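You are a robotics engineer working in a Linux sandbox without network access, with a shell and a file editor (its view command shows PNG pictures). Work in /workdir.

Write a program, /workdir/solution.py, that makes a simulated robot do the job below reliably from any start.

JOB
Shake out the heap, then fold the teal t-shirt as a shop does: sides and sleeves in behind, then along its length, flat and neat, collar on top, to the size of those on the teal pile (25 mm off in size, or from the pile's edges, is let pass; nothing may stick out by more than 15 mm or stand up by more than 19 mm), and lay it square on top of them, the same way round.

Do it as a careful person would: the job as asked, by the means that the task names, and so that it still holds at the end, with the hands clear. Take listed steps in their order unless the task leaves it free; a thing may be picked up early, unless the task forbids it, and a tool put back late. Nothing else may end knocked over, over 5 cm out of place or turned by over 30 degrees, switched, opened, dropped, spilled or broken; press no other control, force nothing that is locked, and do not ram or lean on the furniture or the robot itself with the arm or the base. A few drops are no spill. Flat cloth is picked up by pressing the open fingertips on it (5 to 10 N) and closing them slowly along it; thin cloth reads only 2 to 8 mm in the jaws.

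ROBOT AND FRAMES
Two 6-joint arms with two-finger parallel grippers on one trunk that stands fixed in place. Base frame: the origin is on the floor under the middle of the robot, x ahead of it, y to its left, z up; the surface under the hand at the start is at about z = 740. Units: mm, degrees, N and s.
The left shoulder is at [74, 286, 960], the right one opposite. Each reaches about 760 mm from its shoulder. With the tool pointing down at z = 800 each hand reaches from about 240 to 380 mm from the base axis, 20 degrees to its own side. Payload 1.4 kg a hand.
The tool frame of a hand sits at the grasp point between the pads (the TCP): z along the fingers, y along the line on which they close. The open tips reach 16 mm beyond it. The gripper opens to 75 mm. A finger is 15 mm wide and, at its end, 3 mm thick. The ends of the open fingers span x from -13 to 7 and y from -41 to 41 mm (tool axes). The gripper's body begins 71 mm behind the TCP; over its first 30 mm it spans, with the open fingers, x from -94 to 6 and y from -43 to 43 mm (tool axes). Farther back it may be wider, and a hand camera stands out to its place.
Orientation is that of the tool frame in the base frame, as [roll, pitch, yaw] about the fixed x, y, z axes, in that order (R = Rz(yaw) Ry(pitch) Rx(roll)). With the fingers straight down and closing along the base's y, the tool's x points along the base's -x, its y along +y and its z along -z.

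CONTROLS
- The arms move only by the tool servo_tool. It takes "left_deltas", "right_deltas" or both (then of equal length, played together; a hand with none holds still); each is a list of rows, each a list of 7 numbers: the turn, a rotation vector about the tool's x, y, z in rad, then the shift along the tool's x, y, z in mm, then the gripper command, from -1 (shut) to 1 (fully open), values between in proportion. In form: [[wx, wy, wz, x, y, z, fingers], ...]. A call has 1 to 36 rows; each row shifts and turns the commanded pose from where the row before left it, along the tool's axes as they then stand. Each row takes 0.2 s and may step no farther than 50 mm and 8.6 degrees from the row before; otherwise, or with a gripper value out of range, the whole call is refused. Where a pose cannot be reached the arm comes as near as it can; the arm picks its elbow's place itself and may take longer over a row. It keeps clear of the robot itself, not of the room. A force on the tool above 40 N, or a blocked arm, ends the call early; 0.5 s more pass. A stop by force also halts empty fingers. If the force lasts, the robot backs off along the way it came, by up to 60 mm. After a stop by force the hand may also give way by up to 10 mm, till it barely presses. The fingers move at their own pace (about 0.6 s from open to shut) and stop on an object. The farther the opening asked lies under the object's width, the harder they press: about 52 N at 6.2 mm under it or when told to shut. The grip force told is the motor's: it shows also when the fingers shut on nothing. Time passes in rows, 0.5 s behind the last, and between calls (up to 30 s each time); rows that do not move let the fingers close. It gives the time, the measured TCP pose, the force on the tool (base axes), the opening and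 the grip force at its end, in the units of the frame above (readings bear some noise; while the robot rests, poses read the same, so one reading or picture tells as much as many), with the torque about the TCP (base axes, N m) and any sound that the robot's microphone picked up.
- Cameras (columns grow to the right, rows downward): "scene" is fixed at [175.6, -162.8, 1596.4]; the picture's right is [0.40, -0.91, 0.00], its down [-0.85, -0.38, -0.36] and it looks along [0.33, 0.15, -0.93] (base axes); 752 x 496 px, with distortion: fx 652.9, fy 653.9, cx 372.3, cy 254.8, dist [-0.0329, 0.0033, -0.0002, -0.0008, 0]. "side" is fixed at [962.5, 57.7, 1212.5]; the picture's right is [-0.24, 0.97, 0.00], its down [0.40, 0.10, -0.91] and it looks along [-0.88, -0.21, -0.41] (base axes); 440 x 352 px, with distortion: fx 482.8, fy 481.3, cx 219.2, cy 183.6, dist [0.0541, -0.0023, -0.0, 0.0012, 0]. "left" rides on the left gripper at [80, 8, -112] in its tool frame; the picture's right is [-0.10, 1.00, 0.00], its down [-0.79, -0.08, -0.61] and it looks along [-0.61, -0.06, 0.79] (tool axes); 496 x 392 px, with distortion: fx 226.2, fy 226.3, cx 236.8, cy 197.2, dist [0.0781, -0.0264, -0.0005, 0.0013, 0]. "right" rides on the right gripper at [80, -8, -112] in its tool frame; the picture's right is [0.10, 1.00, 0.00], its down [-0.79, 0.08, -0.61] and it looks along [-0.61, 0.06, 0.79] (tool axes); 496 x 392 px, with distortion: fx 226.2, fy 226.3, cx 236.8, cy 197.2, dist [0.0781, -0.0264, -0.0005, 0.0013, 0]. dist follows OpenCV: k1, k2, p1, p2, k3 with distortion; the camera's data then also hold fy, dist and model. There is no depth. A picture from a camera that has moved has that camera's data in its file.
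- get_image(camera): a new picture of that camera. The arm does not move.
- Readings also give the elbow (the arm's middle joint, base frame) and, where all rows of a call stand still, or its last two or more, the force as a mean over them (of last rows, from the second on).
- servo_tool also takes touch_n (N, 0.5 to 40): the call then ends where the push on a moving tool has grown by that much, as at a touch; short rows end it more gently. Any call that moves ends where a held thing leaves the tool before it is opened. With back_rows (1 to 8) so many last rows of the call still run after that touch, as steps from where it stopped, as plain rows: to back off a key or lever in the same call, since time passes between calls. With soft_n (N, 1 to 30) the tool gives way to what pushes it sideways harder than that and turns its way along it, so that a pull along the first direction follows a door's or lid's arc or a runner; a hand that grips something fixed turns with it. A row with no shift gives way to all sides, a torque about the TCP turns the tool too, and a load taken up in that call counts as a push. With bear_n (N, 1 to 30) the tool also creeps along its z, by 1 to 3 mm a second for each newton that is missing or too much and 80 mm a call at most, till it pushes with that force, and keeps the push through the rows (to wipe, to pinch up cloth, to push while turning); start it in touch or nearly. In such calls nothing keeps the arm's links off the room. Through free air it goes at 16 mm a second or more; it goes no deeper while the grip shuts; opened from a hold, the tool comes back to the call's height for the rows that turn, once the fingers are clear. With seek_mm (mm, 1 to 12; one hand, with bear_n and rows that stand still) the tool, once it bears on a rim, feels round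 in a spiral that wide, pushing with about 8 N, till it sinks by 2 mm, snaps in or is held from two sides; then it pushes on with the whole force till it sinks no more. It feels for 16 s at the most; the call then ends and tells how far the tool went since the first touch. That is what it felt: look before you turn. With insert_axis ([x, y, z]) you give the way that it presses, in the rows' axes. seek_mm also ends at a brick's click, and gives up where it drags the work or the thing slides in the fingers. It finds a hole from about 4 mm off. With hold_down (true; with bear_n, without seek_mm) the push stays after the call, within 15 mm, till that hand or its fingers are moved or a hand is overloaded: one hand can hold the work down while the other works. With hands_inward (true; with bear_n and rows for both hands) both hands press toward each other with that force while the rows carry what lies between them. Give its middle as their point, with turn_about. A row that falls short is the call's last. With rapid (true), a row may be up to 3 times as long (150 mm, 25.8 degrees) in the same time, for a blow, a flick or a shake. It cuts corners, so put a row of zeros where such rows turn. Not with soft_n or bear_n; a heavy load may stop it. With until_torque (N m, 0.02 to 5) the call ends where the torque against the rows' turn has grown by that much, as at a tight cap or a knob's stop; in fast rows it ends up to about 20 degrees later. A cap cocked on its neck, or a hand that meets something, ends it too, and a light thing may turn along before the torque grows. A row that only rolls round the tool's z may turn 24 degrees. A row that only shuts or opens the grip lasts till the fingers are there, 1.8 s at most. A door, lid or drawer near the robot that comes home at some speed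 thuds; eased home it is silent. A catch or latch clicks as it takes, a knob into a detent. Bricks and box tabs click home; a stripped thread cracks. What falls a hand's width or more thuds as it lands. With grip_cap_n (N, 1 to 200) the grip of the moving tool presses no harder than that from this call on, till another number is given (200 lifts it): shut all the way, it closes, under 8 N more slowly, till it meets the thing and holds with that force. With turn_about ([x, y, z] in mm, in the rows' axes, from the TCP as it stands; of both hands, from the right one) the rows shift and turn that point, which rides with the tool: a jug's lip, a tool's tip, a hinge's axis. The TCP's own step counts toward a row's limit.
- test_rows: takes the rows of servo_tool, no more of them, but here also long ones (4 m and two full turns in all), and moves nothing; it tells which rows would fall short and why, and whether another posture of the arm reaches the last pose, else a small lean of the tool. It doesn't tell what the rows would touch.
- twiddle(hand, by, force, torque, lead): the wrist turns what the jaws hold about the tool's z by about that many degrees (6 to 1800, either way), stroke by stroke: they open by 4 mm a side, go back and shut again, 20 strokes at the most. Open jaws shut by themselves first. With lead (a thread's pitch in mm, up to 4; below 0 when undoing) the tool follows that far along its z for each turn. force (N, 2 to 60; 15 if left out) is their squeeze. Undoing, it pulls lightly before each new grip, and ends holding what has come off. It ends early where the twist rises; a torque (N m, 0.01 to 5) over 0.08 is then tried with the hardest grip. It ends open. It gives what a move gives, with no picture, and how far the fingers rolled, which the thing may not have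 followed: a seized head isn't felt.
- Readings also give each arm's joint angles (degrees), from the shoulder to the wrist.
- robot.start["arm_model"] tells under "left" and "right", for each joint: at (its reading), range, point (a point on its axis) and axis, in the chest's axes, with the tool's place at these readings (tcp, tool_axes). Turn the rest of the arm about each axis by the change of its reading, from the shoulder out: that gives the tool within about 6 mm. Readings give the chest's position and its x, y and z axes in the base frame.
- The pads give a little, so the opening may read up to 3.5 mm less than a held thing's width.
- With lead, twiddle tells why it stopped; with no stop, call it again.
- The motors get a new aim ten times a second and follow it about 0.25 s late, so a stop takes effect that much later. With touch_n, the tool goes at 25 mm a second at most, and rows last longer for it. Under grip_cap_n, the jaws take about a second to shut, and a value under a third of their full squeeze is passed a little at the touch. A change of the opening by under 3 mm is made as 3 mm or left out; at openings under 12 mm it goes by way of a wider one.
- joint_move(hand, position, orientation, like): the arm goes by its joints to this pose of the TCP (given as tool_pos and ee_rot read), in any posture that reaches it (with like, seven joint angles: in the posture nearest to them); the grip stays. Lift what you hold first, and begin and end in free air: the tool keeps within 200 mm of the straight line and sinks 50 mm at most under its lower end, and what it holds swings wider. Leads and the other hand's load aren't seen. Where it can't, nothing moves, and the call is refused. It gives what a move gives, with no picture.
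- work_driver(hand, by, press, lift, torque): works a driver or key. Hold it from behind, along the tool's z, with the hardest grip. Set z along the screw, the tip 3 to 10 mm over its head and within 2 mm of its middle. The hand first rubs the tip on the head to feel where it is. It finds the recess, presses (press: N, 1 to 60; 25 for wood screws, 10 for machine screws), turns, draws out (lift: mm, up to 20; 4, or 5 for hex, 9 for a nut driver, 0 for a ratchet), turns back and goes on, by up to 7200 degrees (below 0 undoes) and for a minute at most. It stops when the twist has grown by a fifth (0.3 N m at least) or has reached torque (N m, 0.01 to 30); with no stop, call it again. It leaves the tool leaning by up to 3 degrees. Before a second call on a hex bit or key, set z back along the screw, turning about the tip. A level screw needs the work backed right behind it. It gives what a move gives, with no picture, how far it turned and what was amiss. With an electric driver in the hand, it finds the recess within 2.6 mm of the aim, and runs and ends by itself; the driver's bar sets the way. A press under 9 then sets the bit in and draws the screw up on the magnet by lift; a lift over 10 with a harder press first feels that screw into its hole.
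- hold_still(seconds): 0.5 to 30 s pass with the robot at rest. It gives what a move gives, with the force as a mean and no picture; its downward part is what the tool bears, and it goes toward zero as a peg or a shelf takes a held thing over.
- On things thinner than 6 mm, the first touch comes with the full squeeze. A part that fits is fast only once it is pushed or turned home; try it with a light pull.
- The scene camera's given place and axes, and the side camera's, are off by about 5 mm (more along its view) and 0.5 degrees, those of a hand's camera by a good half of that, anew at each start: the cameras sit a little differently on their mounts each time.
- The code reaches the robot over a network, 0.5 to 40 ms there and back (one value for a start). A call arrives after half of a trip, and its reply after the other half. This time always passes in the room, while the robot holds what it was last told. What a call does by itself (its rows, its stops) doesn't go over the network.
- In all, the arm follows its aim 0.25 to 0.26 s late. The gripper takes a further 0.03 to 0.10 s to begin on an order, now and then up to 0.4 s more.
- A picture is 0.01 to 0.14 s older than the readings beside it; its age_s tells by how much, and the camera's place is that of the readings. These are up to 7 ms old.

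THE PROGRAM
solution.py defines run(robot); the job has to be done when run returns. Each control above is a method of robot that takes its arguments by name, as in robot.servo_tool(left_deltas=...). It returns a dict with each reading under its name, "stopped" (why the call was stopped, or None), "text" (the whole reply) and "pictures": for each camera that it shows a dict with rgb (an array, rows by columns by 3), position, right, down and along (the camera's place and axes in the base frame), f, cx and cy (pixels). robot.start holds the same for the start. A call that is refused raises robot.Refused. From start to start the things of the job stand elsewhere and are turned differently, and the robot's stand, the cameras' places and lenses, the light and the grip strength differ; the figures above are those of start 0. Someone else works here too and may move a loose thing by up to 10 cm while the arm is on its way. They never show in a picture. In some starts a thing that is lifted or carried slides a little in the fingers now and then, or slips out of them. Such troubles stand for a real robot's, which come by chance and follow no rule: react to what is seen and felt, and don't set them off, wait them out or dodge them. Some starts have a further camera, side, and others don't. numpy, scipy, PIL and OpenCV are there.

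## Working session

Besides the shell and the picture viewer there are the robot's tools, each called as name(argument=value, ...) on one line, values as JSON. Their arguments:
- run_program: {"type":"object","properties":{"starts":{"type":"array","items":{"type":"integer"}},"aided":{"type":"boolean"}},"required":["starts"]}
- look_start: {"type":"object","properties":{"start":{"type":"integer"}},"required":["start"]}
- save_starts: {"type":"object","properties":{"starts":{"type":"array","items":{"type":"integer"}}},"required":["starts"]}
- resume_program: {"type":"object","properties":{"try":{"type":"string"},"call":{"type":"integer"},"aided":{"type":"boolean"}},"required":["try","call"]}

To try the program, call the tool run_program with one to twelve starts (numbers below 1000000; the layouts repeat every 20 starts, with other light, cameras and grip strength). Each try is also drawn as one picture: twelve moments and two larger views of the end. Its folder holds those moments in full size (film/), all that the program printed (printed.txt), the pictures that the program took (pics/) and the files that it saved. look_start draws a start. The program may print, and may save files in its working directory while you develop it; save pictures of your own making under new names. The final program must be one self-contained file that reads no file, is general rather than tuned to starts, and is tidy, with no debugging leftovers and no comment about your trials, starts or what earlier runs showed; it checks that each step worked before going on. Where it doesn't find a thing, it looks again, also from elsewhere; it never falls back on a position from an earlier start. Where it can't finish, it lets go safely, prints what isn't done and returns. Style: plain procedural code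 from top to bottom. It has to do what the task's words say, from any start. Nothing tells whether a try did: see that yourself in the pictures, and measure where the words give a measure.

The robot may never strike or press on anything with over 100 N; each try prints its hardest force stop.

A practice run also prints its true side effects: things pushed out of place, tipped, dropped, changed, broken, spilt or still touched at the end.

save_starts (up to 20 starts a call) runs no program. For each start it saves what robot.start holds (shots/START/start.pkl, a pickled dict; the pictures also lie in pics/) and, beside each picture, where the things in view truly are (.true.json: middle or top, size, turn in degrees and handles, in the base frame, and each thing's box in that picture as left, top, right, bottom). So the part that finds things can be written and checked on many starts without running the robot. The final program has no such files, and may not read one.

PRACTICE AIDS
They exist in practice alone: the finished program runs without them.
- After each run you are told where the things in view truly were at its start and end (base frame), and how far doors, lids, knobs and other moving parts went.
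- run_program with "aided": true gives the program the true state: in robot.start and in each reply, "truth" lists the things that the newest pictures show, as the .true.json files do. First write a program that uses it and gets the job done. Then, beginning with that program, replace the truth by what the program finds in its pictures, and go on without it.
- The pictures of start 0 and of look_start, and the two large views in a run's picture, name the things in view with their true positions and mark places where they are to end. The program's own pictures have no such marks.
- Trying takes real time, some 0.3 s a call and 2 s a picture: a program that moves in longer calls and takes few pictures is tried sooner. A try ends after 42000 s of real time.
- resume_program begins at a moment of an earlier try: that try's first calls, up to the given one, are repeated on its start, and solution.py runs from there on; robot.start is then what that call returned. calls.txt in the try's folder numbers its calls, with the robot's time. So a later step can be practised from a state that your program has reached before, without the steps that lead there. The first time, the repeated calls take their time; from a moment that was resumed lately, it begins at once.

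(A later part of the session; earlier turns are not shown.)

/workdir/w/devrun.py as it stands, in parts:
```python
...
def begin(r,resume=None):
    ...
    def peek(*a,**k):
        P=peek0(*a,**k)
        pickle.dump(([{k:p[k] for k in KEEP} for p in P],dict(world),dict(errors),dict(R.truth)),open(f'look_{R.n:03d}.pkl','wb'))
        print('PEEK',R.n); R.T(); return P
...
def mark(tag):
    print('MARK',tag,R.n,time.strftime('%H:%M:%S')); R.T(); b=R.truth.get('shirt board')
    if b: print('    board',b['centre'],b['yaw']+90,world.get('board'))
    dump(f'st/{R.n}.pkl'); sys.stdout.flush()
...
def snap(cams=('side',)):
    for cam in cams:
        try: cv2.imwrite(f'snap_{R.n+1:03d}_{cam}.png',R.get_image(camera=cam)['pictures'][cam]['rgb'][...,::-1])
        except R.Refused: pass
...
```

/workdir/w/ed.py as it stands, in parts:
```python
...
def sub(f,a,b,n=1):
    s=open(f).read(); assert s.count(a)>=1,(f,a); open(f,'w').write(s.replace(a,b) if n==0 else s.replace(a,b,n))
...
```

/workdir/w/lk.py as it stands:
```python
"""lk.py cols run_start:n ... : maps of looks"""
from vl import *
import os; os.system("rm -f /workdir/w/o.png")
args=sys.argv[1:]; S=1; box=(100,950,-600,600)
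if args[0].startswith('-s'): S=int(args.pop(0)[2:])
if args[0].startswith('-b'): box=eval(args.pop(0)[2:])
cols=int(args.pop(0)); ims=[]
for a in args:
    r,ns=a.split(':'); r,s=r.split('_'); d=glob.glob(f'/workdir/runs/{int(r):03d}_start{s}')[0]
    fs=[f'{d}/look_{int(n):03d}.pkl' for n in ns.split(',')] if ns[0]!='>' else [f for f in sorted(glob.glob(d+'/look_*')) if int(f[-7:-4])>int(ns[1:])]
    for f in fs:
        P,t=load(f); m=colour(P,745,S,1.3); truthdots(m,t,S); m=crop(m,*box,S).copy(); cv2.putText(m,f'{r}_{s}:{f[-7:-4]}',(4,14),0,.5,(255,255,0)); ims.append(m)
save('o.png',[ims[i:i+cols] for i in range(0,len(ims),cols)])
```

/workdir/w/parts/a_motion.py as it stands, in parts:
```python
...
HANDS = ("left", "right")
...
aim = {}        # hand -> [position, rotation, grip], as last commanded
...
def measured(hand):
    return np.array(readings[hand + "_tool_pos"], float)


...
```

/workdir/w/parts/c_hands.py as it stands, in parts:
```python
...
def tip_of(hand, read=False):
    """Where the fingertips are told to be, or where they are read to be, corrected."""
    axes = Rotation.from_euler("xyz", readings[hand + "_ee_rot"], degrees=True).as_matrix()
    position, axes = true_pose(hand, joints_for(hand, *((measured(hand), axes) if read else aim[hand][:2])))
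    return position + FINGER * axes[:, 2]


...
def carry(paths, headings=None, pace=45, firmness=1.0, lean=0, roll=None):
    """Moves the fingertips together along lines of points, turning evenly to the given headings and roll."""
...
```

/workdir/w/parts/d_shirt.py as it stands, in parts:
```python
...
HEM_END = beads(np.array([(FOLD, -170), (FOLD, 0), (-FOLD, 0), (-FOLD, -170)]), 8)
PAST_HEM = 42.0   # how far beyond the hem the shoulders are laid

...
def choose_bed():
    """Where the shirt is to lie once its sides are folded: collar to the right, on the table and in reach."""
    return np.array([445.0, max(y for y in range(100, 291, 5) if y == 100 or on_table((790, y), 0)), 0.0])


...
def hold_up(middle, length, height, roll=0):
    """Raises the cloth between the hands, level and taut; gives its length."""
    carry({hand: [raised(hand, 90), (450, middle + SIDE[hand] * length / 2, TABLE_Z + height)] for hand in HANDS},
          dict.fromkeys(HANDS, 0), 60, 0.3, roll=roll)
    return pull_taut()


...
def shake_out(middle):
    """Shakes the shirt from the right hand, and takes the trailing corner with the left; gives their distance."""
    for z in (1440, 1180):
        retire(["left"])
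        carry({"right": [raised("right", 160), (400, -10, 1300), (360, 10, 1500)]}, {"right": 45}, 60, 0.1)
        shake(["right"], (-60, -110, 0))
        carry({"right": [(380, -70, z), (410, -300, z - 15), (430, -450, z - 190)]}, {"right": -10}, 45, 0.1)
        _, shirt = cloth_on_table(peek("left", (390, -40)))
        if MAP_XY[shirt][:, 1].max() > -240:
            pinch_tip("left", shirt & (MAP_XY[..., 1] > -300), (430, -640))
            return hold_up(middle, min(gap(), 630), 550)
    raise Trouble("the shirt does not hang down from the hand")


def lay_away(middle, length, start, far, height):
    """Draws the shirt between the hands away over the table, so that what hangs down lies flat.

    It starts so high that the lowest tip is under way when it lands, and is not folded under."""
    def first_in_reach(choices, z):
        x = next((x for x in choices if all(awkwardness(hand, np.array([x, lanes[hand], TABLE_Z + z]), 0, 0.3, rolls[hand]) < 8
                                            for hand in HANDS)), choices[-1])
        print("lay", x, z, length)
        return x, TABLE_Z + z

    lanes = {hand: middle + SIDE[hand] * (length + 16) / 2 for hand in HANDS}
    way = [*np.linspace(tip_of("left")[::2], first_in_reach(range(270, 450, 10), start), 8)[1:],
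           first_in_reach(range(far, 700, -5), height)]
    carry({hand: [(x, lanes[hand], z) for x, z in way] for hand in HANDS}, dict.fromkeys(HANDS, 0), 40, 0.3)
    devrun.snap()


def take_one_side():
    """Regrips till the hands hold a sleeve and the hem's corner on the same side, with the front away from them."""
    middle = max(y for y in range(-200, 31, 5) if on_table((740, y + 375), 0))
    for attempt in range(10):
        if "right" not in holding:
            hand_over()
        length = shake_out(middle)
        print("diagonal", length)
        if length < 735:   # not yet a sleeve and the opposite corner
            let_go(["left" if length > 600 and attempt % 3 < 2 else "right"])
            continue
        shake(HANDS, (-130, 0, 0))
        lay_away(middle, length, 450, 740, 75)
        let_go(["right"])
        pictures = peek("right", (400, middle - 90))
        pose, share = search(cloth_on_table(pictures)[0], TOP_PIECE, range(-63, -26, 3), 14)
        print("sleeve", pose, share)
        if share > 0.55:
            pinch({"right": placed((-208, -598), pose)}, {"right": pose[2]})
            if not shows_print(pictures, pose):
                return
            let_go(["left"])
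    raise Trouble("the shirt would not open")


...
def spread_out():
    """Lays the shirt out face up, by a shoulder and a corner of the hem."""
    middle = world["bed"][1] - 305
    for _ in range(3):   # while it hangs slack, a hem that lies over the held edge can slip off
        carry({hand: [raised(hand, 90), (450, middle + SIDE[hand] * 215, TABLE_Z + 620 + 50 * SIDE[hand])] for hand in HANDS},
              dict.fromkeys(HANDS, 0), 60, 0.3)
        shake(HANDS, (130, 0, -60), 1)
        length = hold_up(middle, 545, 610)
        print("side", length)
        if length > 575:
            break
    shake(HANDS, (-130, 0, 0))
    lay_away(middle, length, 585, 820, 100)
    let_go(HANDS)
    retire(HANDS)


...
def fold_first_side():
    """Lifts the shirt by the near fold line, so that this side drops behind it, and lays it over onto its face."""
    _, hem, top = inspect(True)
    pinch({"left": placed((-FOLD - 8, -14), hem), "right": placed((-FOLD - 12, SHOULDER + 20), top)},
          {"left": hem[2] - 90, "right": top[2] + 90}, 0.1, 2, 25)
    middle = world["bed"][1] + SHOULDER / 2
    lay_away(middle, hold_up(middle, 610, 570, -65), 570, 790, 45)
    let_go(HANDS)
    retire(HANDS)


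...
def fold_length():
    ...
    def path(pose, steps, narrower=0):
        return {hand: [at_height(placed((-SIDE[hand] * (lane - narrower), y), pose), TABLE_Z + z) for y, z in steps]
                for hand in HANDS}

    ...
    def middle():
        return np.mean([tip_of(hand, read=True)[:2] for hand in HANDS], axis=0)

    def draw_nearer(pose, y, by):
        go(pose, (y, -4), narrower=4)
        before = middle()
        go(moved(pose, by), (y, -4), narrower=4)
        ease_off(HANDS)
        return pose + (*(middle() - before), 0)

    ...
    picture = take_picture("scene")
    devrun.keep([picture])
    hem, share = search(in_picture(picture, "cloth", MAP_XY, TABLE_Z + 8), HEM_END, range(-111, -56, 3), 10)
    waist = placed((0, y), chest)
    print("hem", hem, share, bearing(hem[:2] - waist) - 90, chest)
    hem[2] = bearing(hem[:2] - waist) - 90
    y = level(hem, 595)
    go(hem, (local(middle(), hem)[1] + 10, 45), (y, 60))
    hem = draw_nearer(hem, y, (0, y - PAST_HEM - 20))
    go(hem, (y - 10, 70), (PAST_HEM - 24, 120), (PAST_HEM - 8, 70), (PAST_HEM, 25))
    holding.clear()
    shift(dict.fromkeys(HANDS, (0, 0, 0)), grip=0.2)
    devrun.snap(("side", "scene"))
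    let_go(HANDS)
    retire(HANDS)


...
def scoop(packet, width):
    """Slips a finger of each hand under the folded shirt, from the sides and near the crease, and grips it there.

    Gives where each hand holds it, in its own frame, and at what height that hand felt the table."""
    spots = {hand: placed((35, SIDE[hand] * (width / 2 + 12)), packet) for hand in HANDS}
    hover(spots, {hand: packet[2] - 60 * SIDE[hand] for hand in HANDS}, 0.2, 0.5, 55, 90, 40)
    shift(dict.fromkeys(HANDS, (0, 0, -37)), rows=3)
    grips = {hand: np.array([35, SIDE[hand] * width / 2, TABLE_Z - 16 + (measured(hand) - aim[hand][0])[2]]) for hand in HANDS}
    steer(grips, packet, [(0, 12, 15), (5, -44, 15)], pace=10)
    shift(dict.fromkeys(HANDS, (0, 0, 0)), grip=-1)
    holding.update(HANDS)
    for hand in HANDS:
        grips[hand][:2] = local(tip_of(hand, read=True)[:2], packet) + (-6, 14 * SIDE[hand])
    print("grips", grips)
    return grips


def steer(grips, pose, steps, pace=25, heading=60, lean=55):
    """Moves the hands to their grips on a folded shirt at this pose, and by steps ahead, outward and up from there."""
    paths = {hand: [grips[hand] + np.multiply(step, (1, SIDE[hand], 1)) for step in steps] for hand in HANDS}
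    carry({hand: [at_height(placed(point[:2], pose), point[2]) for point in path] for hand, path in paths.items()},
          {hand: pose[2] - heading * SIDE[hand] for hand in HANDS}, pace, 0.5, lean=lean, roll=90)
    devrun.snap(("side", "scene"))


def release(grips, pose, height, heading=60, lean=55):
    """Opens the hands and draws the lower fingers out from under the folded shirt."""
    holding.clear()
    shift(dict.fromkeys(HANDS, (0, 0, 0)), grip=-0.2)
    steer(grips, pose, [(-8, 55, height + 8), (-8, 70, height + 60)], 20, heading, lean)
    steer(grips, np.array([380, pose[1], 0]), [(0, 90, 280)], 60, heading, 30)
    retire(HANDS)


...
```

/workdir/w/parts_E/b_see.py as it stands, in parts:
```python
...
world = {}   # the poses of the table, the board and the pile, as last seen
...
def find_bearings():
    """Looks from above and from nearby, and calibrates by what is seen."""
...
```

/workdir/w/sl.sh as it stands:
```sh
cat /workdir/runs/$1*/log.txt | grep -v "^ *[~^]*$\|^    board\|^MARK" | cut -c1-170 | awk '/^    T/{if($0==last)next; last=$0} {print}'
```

```bash
cd /workdir && sh w/sl.sh 060 | cut -c1-260 | tail -22; echo; sh w/sl.sh 059 | cut -c1-220 | tail -42; cat w/drv_full.py; cat w/ed.py
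```

```text
#187 1r 248.4s 2  |l 296,229,788 e3,-1,7 F-2,-2,2 w44.8 |r 340,-97,787 e2,-2,3 F0,1,2 w44.3
#188 1r 249.6s 3  |l 296,229,762 e3,-1,17 F-2,2,10 w44.6 |r 338,-97,763 e-1,-3,17 F-6,-10,14 w43.9
#189 7r 251.2s 8 stopped in row 6 (right hand): the force on the tool passed its limit at 40 N (the readings are from after the stop); the commanded pose is now the measu
Traceback (most recent call last):
  File "solution.py", line 10, in run
    steps(push_away, bring_board, stack); d.look(); snap(('side','scene')); mark('end'); steps(put_board_back)
  File "solution.py", line 6, in steps
    for f in fs: f(); mark(f.__name__)
  File "/workdir/w/parts/d_shirt.py", line 421, in push_away
    grips = scoop(packet, width)
  File "/workdir/w/parts/d_shirt.py", line 392, in scoop
    steer(grips, packet, [(0, 12, 15), (5, -44, 15)], pace=10)
  File "/workdir/w/parts/d_shirt.py", line 404, in steer
    carry({hand: [at_height(placed(point[:2], pose), point[2]) for point in path] for hand, path in paths.items()},
  File "/workdir/w/parts/c_hands.py", line 81, in carry
    sweep(routes, 140)
  File "/workdir/w/parts/a_motion.py", line 175, in sweep
    play({hand: path + path[-1:] * rest for hand, path in poses.items()}, grip)
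  File "/workdir/w/parts/a_motion.py", line 154, in play
    raise Trouble(reply["stopped"] or "an arm fell short of its aim")
a_motion.Trouble: stopped in row 6 (right hand): the force on the tool passed its limit at 40 N (the readings are from after the stop); the commanded pose is now the meas

#239 4r 324.6s 8R  |l 339,262,1111 e5,1,-0 F1,1,1 w0.0 |r 342,-304,1114 e5,-4,3 F0,-1,-1 w0.0
LOOK 239
board [ 401.5 -186.4    9.1] goal [ 420.3 -111.1   16.4]
#240 3r 326.5s 5R  |r 384,-372,828 e0,-1,6 F1,0,1 w0.0
#241 2r 327.4s 2  |r 387,-375,775 e3,-4,5 F-0,-0,2 w0.0
#242 6r 330.0s 10  |r 405,-285,756 e-4,-15,3 F-2,-2,2 w0.0
#243 4r 331.5s 5  |r 406,-293,938 e-1,-7,-4 F-1,1,-2 w0.0
#244 2r 332.7s 3R  |r 344,-298,1117 e7,2,6 F-0,0,0 w0.0
#245 4r 335.0s 9R  |l 471,167,1035 e-0,-2,1 F-1,-1,-0 w0.0 |r 356,-117,1102 e4,-2,2 F0,-0,0 w0.0
#248 6r 338.7s 15R  |l 374,88,1203 e5,-2,-2 F-1,1,-1 w0.0 |r 446,-523,1090 e1,-3,2 F-2,1,-2 w0.0
#251 4r 341.0s 8R  |l 340,260,1112 e6,-1,0 F-1,0,-1 w0.0 |r 341,-304,1110 e4,-4,-1 F1,-0,1 w0.0
LOOK 251
#252 6r 343.6s 9R  |l 472,166,1034 e1,-2,-0 F-3,-1,-0 w0.0 |r 357,-117,1101 e6,-2,1 F-0,-1,0 w0.0
#255 7r 347.3s 15R  |l 376,87,1198 e6,-3,-6 F0,0,-1 w0.0 |r 445,-524,1088 e1,-4,0 F-2,1,-2 w0.0
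#258 3r 349.6s 8R  |l 340,259,1114 e6,-2,3 F1,0,2 w0.0 |r 344,-307,1111 e7,-7,-0 F2,-1,3 w0.0
LOOK 258
packet [634.7 -43.5  16.2] (329.18984882357756, 258.5) [281.4 344.5]
#259 4r 352.5s 8R  |l 609,105,860 e2,-1,3 F-0,0,2 w44.6 |r 697,-182,830 e1,-3,-2 F-5,0,0 w44.8
#260 2r 353.4s 2  |l 607,105,810 e0,-1,5 F-2,-0,2 w44.6 |r 696,-183,777 e0,-3,-3 F2,-0,0 w44.8
#261 2r 354.6s 3  |l 605,105,787 e-1,-1,19 F-6,4,6 w44.5 |r 697,-183,767 e2,-3,24 F-5,-1,6 w44.6
table {'left': 742.606552093547, 'right': 748.2747747696764} end [ 225.5 -149.9   11.5]
#262 19r 357.0s 9  |l 628,58,791 e2,6,7 F-3,3,2 w44.6 |r 690,-141,767 e4,-15,4 F-3,-1,2 w44.6
[(-43.75738737506242, 54.0), (51.24261262493758, 57.00000000000001)]
#265 20r 358.2s 1  |l 628,51,790 e2,-1,6 F-0,1,1 w6.1 |r 688,-136,763 e2,-11,0 F-4,0,2 w4.4
#266 27r 359.8s 5  |l 604,62,841 e-3,-5,-13 F3,-2,-1 w6.1 |r 680,-154,834 e2,-4,1 F-6,1,1 w4.4
    T [[850, 93, 750], [899, -22, 743], [791, 79, 759], [740, -19, 749]] neck [912, 57, 742] open 0.26 top 842.0
[(-43.75738737506242, 53.99999999999997), (56.24261262493758, 59.99999999999999)]
#269 53r 362.7s 11  |l 380,-7,846 e-2,-0,-2 F2,-0,-1 w6.1 |r 441,-228,820 e1,-4,-8 F3,0,-2 w4.4
    T [[639, 6, 750], [675, -114, 743], [583, 0, 791], [536, -94, 797]] neck [687, -39, 742] open 0.26 top 835.0
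[(-48.49485515939301, 54.0), (71.50514484060699, 57.00000000000001)]
#272 46r 365.0s 8R  |l 229,-56,843 e5,-3,14 F-0,1,2 w6.1 |r 278,-254,827 e3,-1,6 F0,0,2 w4.2
    T [[490, -22, 796], [523, -146, 794], [422, -39, 803], [368, -132, 797]] neck [540, -75, 789] open 0.26 top 847.0
[(-83.49485515939298, 29.999999999999996), (81.50514484060699, 30.000000000000004)]
#275 18r 366.0s 1  |l 226,-54,840 e2,-1,11 F-0,-0,2 w41.0 |r 278,-255,826 e3,-2,5 F-0,1,1 w41.0
#278 30r 369.1s 12  |l 293,65,1014 e-5,1,-2 F0,-0,-2 w41.0 |r 384,-332,1009 e2,-5,1 F-3,0,-0 w41.0
[(-68.49485515939301, 29.999999999999996), (71.50514484060702, 30.000000000000004)]
#281 2r 370.7s 4R  |l 342,260,1104 e8,-2,-8 F2,1,2 w41.0 |r 340,-303,1114 e3,-3,3 F-0,-2,0 w41.0
    T [[490, -22, 796], [523, -146, 794], [422, -39, 803], [368, -132, 797]] neck [540, -75, 789] open 0.27 top 826.0
#282 3r 373.1s 9R  |l 471,166,1036 e0,-3,2 F-4,-1,-1 w0.0 |r 356,-118,1101 e5,-3,1 F-1,-1,1 w0.0
#285 4r 376.8s 15R  |l 374,87,1202 e4,-3,-3 F1,0,-1 w0.0 |r 448,-525,1091 e4,-5,3 F-2,1,-2 w0.0
#288 2r 379.1s 8R  |l 340,261,1111 e6,-1,0 F1,-0,3 w0.0 |r 346,-304,1113 e9,-4,2 F2,0,3 w0.0
LOOK 288
import sys; sys.path.insert(0,'/workdir/w')
import devrun; from devrun import mark
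from d_shirt import *
import d_shirt as d, traceback
def run(r):
    devrun.begin(r)
    try:
        find_bearings(); world['home']=world['board']; world['bed']=choose_bed(); print(world['bed']); mark('cal')
        for step in (make_room, take_heap, take_one_side, spread_out,fold_first_side, fold_second_side,draw_nearer, fold_length, bring_board, stack):
            step(); mark(step.__name__)
    except Exception: traceback.print_exc(file=sys.stdout)
import re
def sub(f,a,b,n=1):
    s=open(f).read(); assert s.count(a)>=1,(f,a); open(f,'w').write(s.replace(a,b) if n==0 else s.replace(a,b,n))
def fn(f,name,text):
    s=open(f).read(); m=re.search(r'^def %s\(.*?(\n\n\n|\Z)'%name,s,flags=re.S|re.M); assert m,(f,name)
    open(f,'w').write(s[:m.start()]+(text.strip('\n')+('\n\n\n' if m.end()<len(s) else '\n') if text else '')+s[m.end():])
A,B,C,D=['/workdir/w/parts/'+n+'.py' for n in('a_motion','b_see','c_hands','d_shirt')]
```

```bash
cd /workdir && ls runs | tail -8; sh w/sl.sh 058 | cut -c1-200 | head -40; python3 w/lk.py -s1.3 -b150,1050,-400,330 4 '58_25:>170' '59_25:>285'; grep -n "def push_away" -A18 w/parts_E/d_shirt.py w/parts_D/d_shirt.py | head -50
```

```text
056_start25
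057_start25
058_start25
059_start25
060_start25
061_start25
062_start25
063_start25
#179 2r 239.1s 9R  |l 470,166,1038 e-1,-3,5 F-3,-0,-1 w0.0 |r 352,-115,1102 e1,0,2 F-0,-2,-1 w0.0
#182 3r 242.8s 15R  |l 369,90,1207 e-1,0,2 F1,-1,1 w0.0 |r 444,-519,1092 e0,1,4 F-5,1,-3 w0.0
#185 2r 245.1s 8R  |l 337,260,1113 e3,-2,2 F3,-1,2 w0.0 |r 337,-303,1116 e0,-3,4 F1,-0,1 w0.0
LOOK 185
    T [[567, 165, 749], [593, 40, 743], [508, 162, 767], [439, 73, 748]] neck [623, 117, 742] open 0.27 top 779.0
packet [288.3  61.8   7.9] (353.80107747706444, 277.0) [288.6 356.6]
#186 2r 247.2s 6R  |l 352,149,835 e8,-2,10 F0,1,1 w59.9 |r 369,-22,827 e-2,1,6 F1,-0,2 w60.2
#187 4r 248.1s 2  |l 350,147,782 e6,-3,10 F0,1,0 w59.9 |r 370,-21,777 e0,2,7 F-0,-0,1 w60.2
#188 12r 249.1s 2  |l 351,147,765 e7,-3,17 F-0,1,8 w59.9 |r 372,-20,764 e2,3,20 F-2,-1,7 w60.2
#189 53r 252.8s 15  |l 698,80,789 e14,2,30 F1,0,2 w59.9 |r 699,-85,761 e15,7,26 F3,1,2 w60.2
#190 16r 254.1s 2  |l 688,74,788 e20,-2,29 F1,1,4 w59.9 |r 688,-92,758 e19,6,23 F3,1,2 w60.2
#191 11r 255.0s 2  |l 689,73,796 e1,-1,8 F-2,1,1 w59.9 |r 690,-89,766 e2,3,8 F-6,-2,2 w60.2
#192 13r 256.7s 5  |l 684,77,961 e1,2,-10 F-2,0,-1 w59.9 |r 690,-93,933 e2,-1,-2 F-0,-0,-0 w60.2
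#193 2r 258.8s 8R  |l 339,262,1119 e5,1,8 F0,-1,1 w59.9 |r 341,-301,1118 e4,-1,7 F0,1,0 w60.2
#194 2r 261.2s 9R  |l 471,167,1039 e-0,-2,6 F-2,-1,-1 w0.0 |r 353,-114,1105 e2,1,6 F-0,-1,-0 w0.0
#197 3r 264.8s 15R  |l 370,89,1205 e-0,-1,-0 F0,1,-0 w0.0 |r 446,-520,1092 e1,0,4 F-3,1,-3 w0.0
#200 2r 267.2s 8R  |l 335,258,1113 e1,-4,2 F1,0,2 w0.0 |r 338,-299,1114 e1,1,3 F-1,-1,-1 w0.0
LOOK 200
    T [[862, 118, 749], [908, -2, 743], [806, 103, 768], [753, 6, 749]] neck [925, 79, 742] open 0.26 top 790.0
packet [616.6 -25.9  16.9] (331.90714043003175, 259.0) [282. 336.]
#201 2r 269.7s 7R  |l 648,61,843 e4,-8,8 F1,0,-0 w60.2 |r 705,-97,819 e3,1,8 F-7,-2,1 w59.7
#202 5r 270.6s 2  |l 649,62,798 e6,-7,14 F2,-2,1 w60.2 |r 704,-96,768 e2,2,8 F3,1,-0 w59.7
Traceback (most recent call last):
  File "solution.py", line 10, in run
    steps(push_away, bring_board, stack); d.look(); snap(('side','scene')); mark('end')
  File "solution.py", line 6, in steps
    for f in fs: f(); mark(f.__name__)
  File "/workdir/w/parts/d_shirt.py", line 392, in push_away
    slide({hand: (70, 90 * SIDE[hand]) for hand in HANDS}, np.linspace(packet, goal, 4), 0, 0.6)
  File "/workdir/w/parts/c_hands.py", line 179, in slide
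    carry(pressed(poses[:1]), pace=15, firmness=3)
  File "/workdir/w/parts/c_hands.py", line 80, in carry
    routes[hand] = postures(hand, tips, turning, firmness, floor, lean, roll, first)
  File "/workdir/w/parts/c_hands.py", line 58, in postures
    raise Trouble(f"the {hand} hand cannot reach {np.round(tip)}")
a_motion.Trouble: the right hand cannot reach [710. -92. 746.]Traceback (most recent call last):
  File "/workdir/w/lk.py", line 5, in <module>
    if args[0].startswith('-s'): S=int(args.pop(0)[2:])
                                   ~~~^^^^^^^^^^^^^^^^^
ValueError: invalid literal for int() with base 10: '1.3'
```

View /workdir/w/o.png

```text
The path /workdir/w/o.png does not exist. Please provide a valid path.
```

```bash
cd /workdir && python3 w/lk.py -s2 -b150,1050,-350,300 3 '58_25:>170' '59_25:>285'; cat w/lk.py
```

```text
"""lk.py cols run_start:n ... : maps of looks"""
from vl import *
import os; os.system("rm -f /workdir/w/o.png")
args=sys.argv[1:]; S=1; box=(100,950,-600,600)
if args[0].startswith('-s'): S=int(args.pop(0)[2:])
if args[0].startswith('-b'): box=eval(args.pop(0)[2:])
cols=int(args.pop(0)); ims=[]
for a in args:
    r,ns=a.split(':'); r,s=r.split('_'); d=glob.glob(f'/workdir/runs/{int(r):03d}_start{s}')[0]
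    fs=[f'{d}/look_{int(n):03d}.pkl' for n in ns.split(',')] if ns[0]!='>' else [f for f in sorted(glob.glob(d+'/look_*')) if int(f[-7:-4])>int(ns[1:])]
    for f in fs:
        P,t=load(f); m=colour(P,745,S,1.3); truthdots(m,t,S); m=crop(m,*box,S).copy(); cv2.putText(m,f'{r}_{s}:{f[-7:-4]}',(4,14),0,.5,(255,255,0)); ims.append(m)
save('o.png',[ims[i:i+cols] for i in range(0,len(ims),cols)])
```

View /workdir/w/o.png

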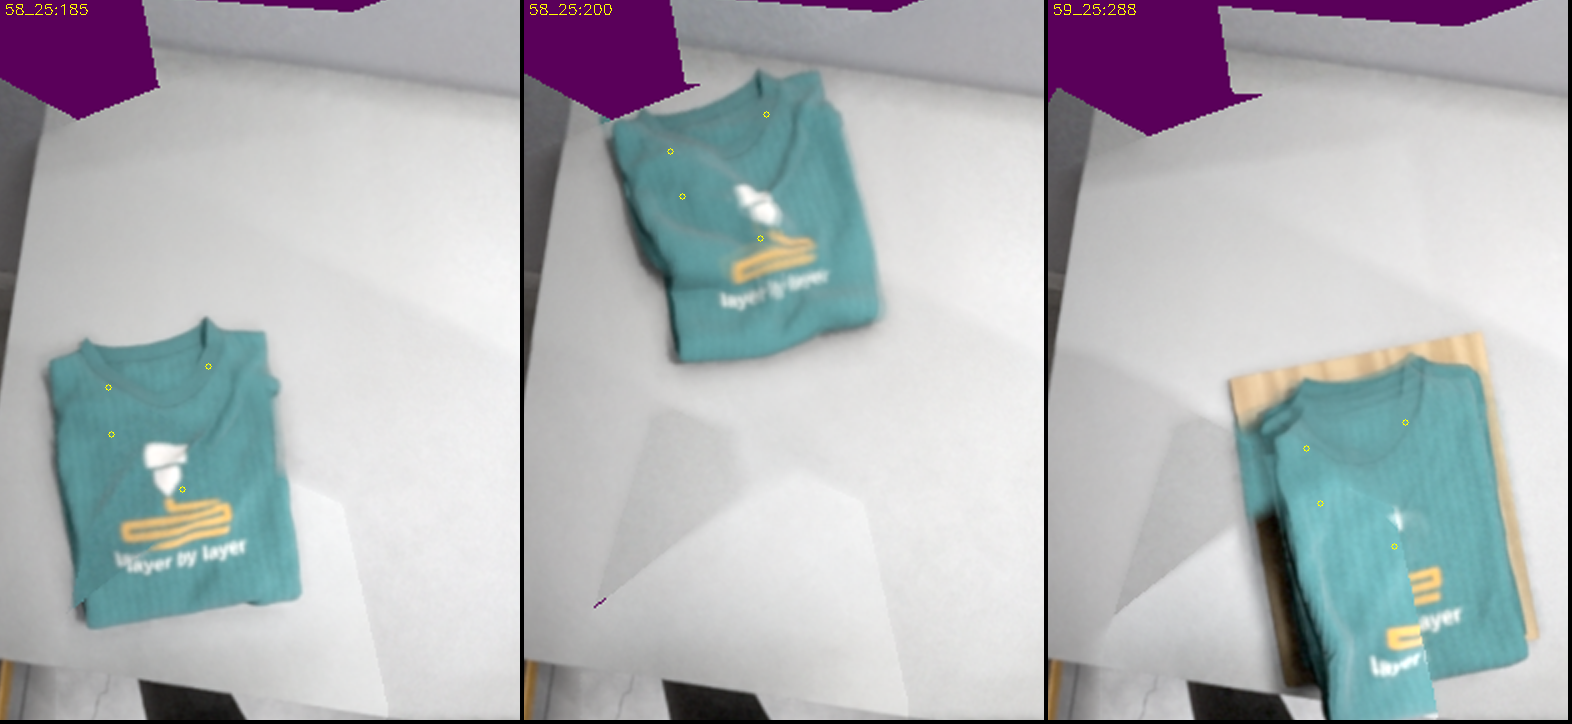

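```bash
cd /workdir && cat w/ft.py; cat w/fake.py | head -60; python3 w/ft.py 057_start25/st/178 '
for x in (270,300,350,450,550,660,680):
  for y in (150,100):
    for lean in (55,65):
      j,c=options("right",np.array([x,-y,760.]),60,0.5,lean,90); b=np.unravel_index(c.argmin(),c.shape); print(x,y,lean,"hd",60+SWIVELS[b],"tilt",TILTS[b],round(c.min(),1),j[b])
'
```

```text
"""ft.py state 'code': run code on the fake robot"""
import sys,pickle,types; sys.path[:0]=['/workdir/w','/workdir/w/parts']
import fake, devrun
from d_shirt import *
import d_shirt as d
def setup(st):
    global r
    S=pickle.load(open(f'/workdir/runs/{st}.pkl','rb')); world.update(S['world']); errors.update(S['errors'])
    r=fake.Fake(); devrun.setall('robot',r); readings.update(r.start); devrun.MODS[2].devrun=d.devrun=types.SimpleNamespace(snap=lambda *a:print({h:(tip_of(h),joints_for(h,*aim[h][:2])) for h in HANDS}))
    for h in HANDS: aim[h]=[None,None,1.0]; adopt_measured(h)
def pics(f):
    P,W,E,T=pickle.load(open(f'/workdir/runs/{f}.pkl','rb')); return [prepare(p,p['camera'],p['joints']) for p in P]
if __name__=='__main__': setup(sys.argv[1]); exec(sys.argv[2])
"""a robot that just follows, to catch errors in the code"""
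import sys,pickle,os; sys.path.insert(0,'/workdir/w'); sys.path.insert(0,'/workdir/w/parts')
from a_motion import *
import a_motion as c
class Fake:
    class Refused(Exception): pass
    def __init__(s,length=640):
        s.p={h:list(pose_for(h,REST[h]))+[1.] for h in HANDS}; s.t=0; s.start=s.rd(); s.L=length
    def rd(s):
        r={'stopped':None,'text':'','time_s':round(s.t,1)}
        P={h:s.p[h][0].copy() for h in HANDS}
        if len(holding)==2:
            d=P['left']-P['right']; n=np.linalg.norm(d)
            if n>s.L: P['left']-=d/n*(n-s.L)/2; P['right']+=d/n*(n-s.L)/2
        for h in HANDS:
            r[h+'_tool_pos']=P[h]; r[h+'_ee_rot']=Rotation.from_matrix(s.p[h][1]).as_euler('xyz',degrees=True); r[h+'_grip_width']=max(2.5,37.5*(s.p[h][2]+1)); r[h+'_contact_force']=[0,0,0]
        return r
    def servo_tool(s,rapid=False,**k):
        for h in HANDS:
            for row in k.get(h+'_deltas',[]):
                assert np.linalg.norm(row[3:6])<(150 if rapid else 50) and np.degrees(np.linalg.norm(row[:3]))<(25.8 if rapid else 8.6),row
                p,A,g=s.p[h]; s.p[h]=[p+A@row[3:6],A@Rotation.from_rotvec(row[:3]).as_matrix(),row[6]]
                q=joints_for(h,*s.p[h][:2]); assert np.linalg.norm(pose_for(h,q)[0]-s.p[h][0])<.5 and (q>JOINT_LOW-4).all() and (q<JOINT_HIGH+4).all(),(h,q)
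        s.t+=.5+.2*len(k.get('left_deltas') or k.get('right_deltas')); return s.rd()
270 150 55 hd 95.0 tilt 54.0 1.5 [  1.9  37.2 133.7  14.6  54.5  -8.2]
270 150 65 hd 95.0 tilt 66.0 1.5 [ -2.   46.5 128.4  21.6  65.7 -19.6]
270 100 55 hd 95.0 tilt 54.0 1.5 [ 12.2  36.3 136.7  -1.4  54.    9.2]
270 100 65 hd 95.0 tilt 66.0 1.5 [  8.3  44.2 135.2  -5.7  66.4   5.4]
300 150 55 hd 80.0 tilt 54.0 0.5 [ -0.2  34.8 141.5  -8.2  53.4  13.5]
300 150 65 hd 80.0 tilt 66.0 0.5 [ -4.3  43.2 140.7 -15.5  65.9  11.2]
300 100 55 hd 80.0 tilt 54.0 0.5 [ 10.5  35.4 143.9 -23.7  49.8  29.5]
300 100 65 hd 80.0 tilt 66.0 0.5 [  6.7  45.2 145.3 -42.1  61.6  33.5]
350 150 55 hd 60.0 tilt 54.0 0.0 [  0.4  36.  147.9 -37.4  44.7  42. ]
350 150 65 hd 60.0 tilt 66.0 0.0 [ -3.3  48.3 149.7 -61.9  55.1  48.2]
350 100 55 hd 60.0 tilt 54.0 0.0 [ 11.2  37.6 148.2 -46.6  38.   53.1]
350 100 65 hd 60.0 tilt 66.0 0.0 [  8.   51.1 149.9 -73.7  46.5  59.5]
450 150 55 hd 60.0 tilt 54.0 0.0 [  0.2  44.2 122.6 -20.2  44.8  41.8]
450 150 65 hd 60.0 tilt 66.0 0.0 [ -2.4  51.5 125.9 -42.1  54.5  49.2]
450 100 55 hd 60.0 tilt 54.0 0.0 [  8.1  44.9 123.  -26.8  40.   50.2]
450 100 65 hd 60.0 tilt 66.0 0.0 [  5.7  52.7 126.4 -50.3  48.3  57.5]
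550 150 55 hd 60.0 tilt 54.0 0.0 [ 0.2 57.1 92.1 -2.4 44.9 41.7]
550 150 65 hd 60.0 tilt 66.0 0.0 [ -1.9  61.3  97.1 -23.6  54.2  49.7]
550 100 55 hd 60.0 tilt 54.0 0.0 [ 6.3 57.4 92.5 -7.7 41.2 48.4]
550 100 65 hd 60.0 tilt 66.0 0.0 [  4.4  61.8  97.8 -29.9  49.4  56.3]
660 150 55 hd 60.0 tilt 57.0 0.0 [-0.4 84.2 36.5 23.4 47.3 43.3]
660 150 65 hd 60.0 tilt 66.0 0.0 [-1.6 82.9 47.3  4.2 53.9 50.1]
660 100 55 hd 60.0 tilt 57.0 0.0 [ 4.6 83.7 38.2 18.3 44.1 48.8]
660 100 65 hd 60.0 tilt 66.0 0.0 [ 3.5 82.8 48.7 -1.2 50.1 55.4]
680 150 55 hd 50.0 tilt 54.0 0.1 [ 0.9 80.3 43.8 15.3 38.2 52.9]
680 150 65 hd 55.0 tilt 66.0 0.0 [-1.1 84.4 45.2  0.4 49.8 55.8]
680 100 55 hd 50.0 tilt 54.0 0.1 [ 5.9 80.9 43.  12.8 34.7 57.4]
680 100 65 hd 55.0 tilt 66.0 0.0 [ 3.9 84.6 45.6 -3.5 45.7 60.2]
```

```bash
cd /workdir && cp -r w/parts w/parts_F && python3 - <<'E'
import sys; sys.path.insert(0,'w')
from ed import *
sub(D,'''    way = [*np.linspace(tip_of("left")[::2], first_in_reach(range(270, 450, 10), start), 8)[1:],
           first_in_reach(range(far, 700, -5), height)]
    carry({hand: [(x, lanes[hand], z) for x, z in way] for hand in HANDS}, dict.fromkeys(HANDS, 0), 40, 0.3)
    devrun.snap()
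''','''    end = np.array(first_in_reach(range(far, 700, -5), height))
    for way in ([first_in_reach(range(270, 450, 10), start)], [end + (-30, 90), end]):
        carry({hand: [(x, lanes[hand], z) for x, z in way] for hand in HANDS}, dict.fromkeys(HANDS, 0), 40, 0.3)
        devrun.snap()
''')
sub(D,'lay_away(middle, length, 450, 740, 75)','lay_away(middle, length, 490, 740, 75)')
sub(D,'lay_away(middle, length, 585, 820, 100)','lay_away(middle, length, 620, 820, 100)')
sub(D,'hold_up(middle, 545, 610)','hold_up(middle, 545, 630)')
sub(D,'hold_up(middle, 610, 570, -65), 570, 790, 45)','hold_up(middle, 610, 560, -65), 545, 795, 45)')
sub(D,'PAST_HEM = 42.0','PAST_HEM = 85.0')
sub(D,'''    hem = draw_nearer(hem, y, (0, y - PAST_HEM - 20))''','''    hem = draw_nearer(hem, y, (np.clip(middle()[1] - 20, -40, 40), y - PAST_HEM - 20))''')
sub(D,'''peek("left", (390, -40))''','''peek("left", (405, -40))''')
sub(D,'0.2, 0.5, 55, 90, 40)','0.2, 0.5, 63, 90, 40)')
sub(D,'''    steer(grips, packet, [(0, 12, 15), (5, -44, 15)], pace=10)
''','''    steer(grips, packet, [(0, 12, 17), (2, -16, 17)], pace=10)
    for hand in HANDS:   # a finger that has jammed on the table is raised a little
        grips[hand][2] += 5 * (np.linalg.norm(measured(hand) - aim[hand][0]) > 20)
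    steer(grips, packet, [(2, -16, 17), (5, -44, 17)], pace=10)
''')
sub(D,'pace=25, heading=60, lean=55','pace=25, heading=60, lean=63')
sub(D,'height, heading=60, lean=55','height, heading=60, lean=63')
E
cat > w/mk.py <<'E'
"""mk.py try call 'code' | - : driver that resumes (and runs the whole job when begun at a start)"""
import sys,glob,textwrap
t,n,code=sys.argv[1:4]
if code=='-': code=sys.stdin.read()
st=max((f for f in glob.glob(f'/workdir/runs/{t}/st/*.pkl') if int(f.split('/')[-1][:-4])<=int(n)),key=lambda f:int(f.split('/')[-1][:-4]))
open('/workdir/solution.py','w').write(f'''import sys; sys.path.insert(0,'/workdir/w')
import devrun; from devrun import mark, snap
from d_shirt import *
import d_shirt as d, traceback
ALL=[make_room, take_heap, take_one_side, spread_out, fold_first_side, fold_second_side, swing_round, fold_length, push_away, bring_board, stack, put_board_back]
def steps(*fs):
    for f in fs: f(); mark(f.__name__)
def rest(f): steps(*ALL[ALL.index(f):])
def run(r):
    try:
        if r.start['time_s']<0.5:
            devrun.begin(r); find_bearings(); world['home']=world['board']; world['bed']=choose_bed(); print(world['bed']); mark('cal')
            return steps(*ALL)
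        R=devrun.begin(r,'{st}'); R.n={n}
{textwrap.indent(code,' '*8)}
    except Exception: traceback.print_exc(file=sys.stdout)
''')
E
python3 w/mk.py 037_start25 91 'rest(fold_first_side)'; sh w/sl.sh 057 | grep -A22 "^lane" | cut -c1-200
```

```text
lane 122.75 {'left': -649.5, 'right': -651.5}
#145 2r 207.5s 8R  |l 263,143,834 e6,-3,7 F-0,-1,1 w44.8 |r 263,-106,825 e4,1,5 F0,1,1 w45.0
#146 3r 208.5s 2  |l 262,142,782 e5,-4,8 F0,-1,2 w44.8 |r 264,-105,771 e5,3,4 F-1,0,2 w45.0
#147 11r 209.6s 3  |l 262,136,765 e10,-13,16 F-1,2,11 w44.8 |r 269,-102,756 e13,8,15 F-2,-3,16 w45.0
#148 14r 210.8s 1  |l 270,132,767 e18,-17,18 F0,-1,7 w1.7 |r 278,-96,756 e23,14,15 F-0,-2,12 w2.7
#149 44r 214.6s 16R  |l 590,150,819 e0,-1,9 F-7,2,0 w1.7 |r 593,-101,808 e-0,2,9 F-7,-0,1 w2.7
    T [[744, 237, 762], [832, 153, 750], [497, 99, 770], [486, -26, 759]] neck [573, 31, 796] open 0.3 top 828.0
#152 15r 215.9s 3  |l 598,144,776 e8,-3,22 F-0,0,4 w1.7 |r 601,-94,763 e8,5,20 F-6,-2,4 w2.7
    T [[745, 237, 762], [833, 153, 750], [499, 98, 768], [490, -27, 758]] neck [604, 35, 773] open 0.3 top 794.0
#155 30r 218.4s 9  |l 399,175,774 e30,-14,19 F4,0,4 w1.7 |r 399,-48,759 e25,9,14 F3,0,3 w2.7
    T [[686, 178, 762], [719, 63, 749], [321, 141, 769], [303, 17, 760]] neck [421, 74, 772] open 0.34 top 791.0
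#158 11r 219.4s 2  |l 401,172,780 e2,-2,5 F-2,0,0 w1.7 |r 401,-48,764 e2,-0,4 F-2,-1,1 w2.7
    T [[686, 178, 762], [719, 63, 749], [319, 141, 768], [302, 17, 760]] neck [428, 74, 762] open 0.34 top 794.0
PEEK 159
hem [701.6 116.1 -85. ] 0.7532467532467533 -80.78722194028747 [705.2  69.7 -89.3]
#160 31r 222.4s 10  |l 574,218,827 e3,-3,8 F-6,1,0 w1.7 |r 612,-34,810 e1,0,5 F0,1,0 w2.7
    T [[692, 180, 762], [726, 67, 746], [502, 157, 763], [441, 61, 749]] neck [590, 99, 814] open 0.28 top 834.0
#163 14r 223.8s 4  |l 581,214,774 e10,-4,20 F0,1,4 w1.7 |r 619,-26,758 e10,5,17 F-3,-0,4 w2.7
    T [[694, 181, 762], [731, 70, 746], [502, 158, 761], [441, 61, 749]] neck [608, 106, 769] open 0.28 top 790.0
#166 26r 226.1s 8R  |l 426,180,775 e28,-8,18 F3,0,4 w1.7 |r 462,-48,760 e23,7,15 F4,1,4 w2.7
    T [[555, 154, 762], [583, 35, 747], [362, 137, 761], [297, 42, 749]] neck [460, 79, 767] open 0.27 top 788.0
#169 10r 227.2s 2  |l 430,179,780 e4,-0,5 F-1,1,1 w1.7 |r 464,-48,766 e2,-0,6 F-4,-1,1 w2.7
    T [[555, 154, 762], [583, 34, 747], [362, 137, 761], [297, 42, 749]] neck [465, 79, 764] open 0.27 top 790.0
```

resume_program(try="037_start25", call=91, aided=true)

```text
start 25: the program ran to its end; ended at 422 s after 237 calls; force stops 0; side effects: none; picture: runs/064_start25/film.png
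truly, at the start (base frame, mm): teal t-shirt middle [487.0, -131.0, 784.0], its own corners (two of the hem, then the upper outer ends) [[493.0, -37.0, 744.0], [504.0, -144.0, 742.0], [375.0, -33.0, 752.0], [557.0, -72.0, 741.0]], the middle of its top edge [440.0, -235.0, 745.0], 12% lying open
truly, at the end (base frame, mm): teal t-shirt middle [312.0, -552.0, 798.0], its own corners (two of the hem, then the upper outer ends) [[429.0, -553.0, 796.0], [400.0, -645.0, 793.0], [400.0, -524.0, 812.0], [331.0, -534.0, 806.0]], the middle of its top edge [507.0, -594.0, 789.0], 30% lying open; folded teal t-shirt middle [332.0, -544.0, 777.0], turned -96.0 degrees; folded teal t-shirt middle [338.0, -550.0, 758.0], turned -98.0 degrees; smoked cupboard door middle [-28.0, 478.0, 1228.0], turned to 0.0 degrees (shut 0.0, open 110.0); shirt board middle [340.0, -549.0, 744.0], turned -97.0 degrees
truly, parts that move: smoked cupboard door turns from 0 (shut) to 110 (open) degrees: 0 at the start, 0 to 0 on the way, 0 at the end
```

run_program(starts=[32], aided=true)

```text
start 32: the program ran to its end; ended at 320 s after 229 calls; force stops 0; side effects: shirt board was pushed out of place; picture: runs/065_start32/film.png
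truly, at the start (base frame, mm): teal t-shirt middle [468.0, 49.0, 784.0], its own corners (two of the hem, then the upper outer ends) [[500.0, -40.0, 744.0], [448.0, 55.0, 742.0], [610.0, 3.0, 752.0], [428.0, -33.0, 741.0]], the middle of its top edge [472.0, 163.0, 745.0], 12% lying open
truly, at the end (base frame, mm): teal t-shirt middle [418.0, 73.0, 756.0], its own corners (two of the hem, then the upper outer ends) [[482.0, 280.0, 742.0], [539.0, 77.0, 749.0], [472.0, 118.0, 747.0], [353.0, 50.0, 766.0]], the middle of its top edge [590.0, 133.0, 742.0], 31% lying open
```

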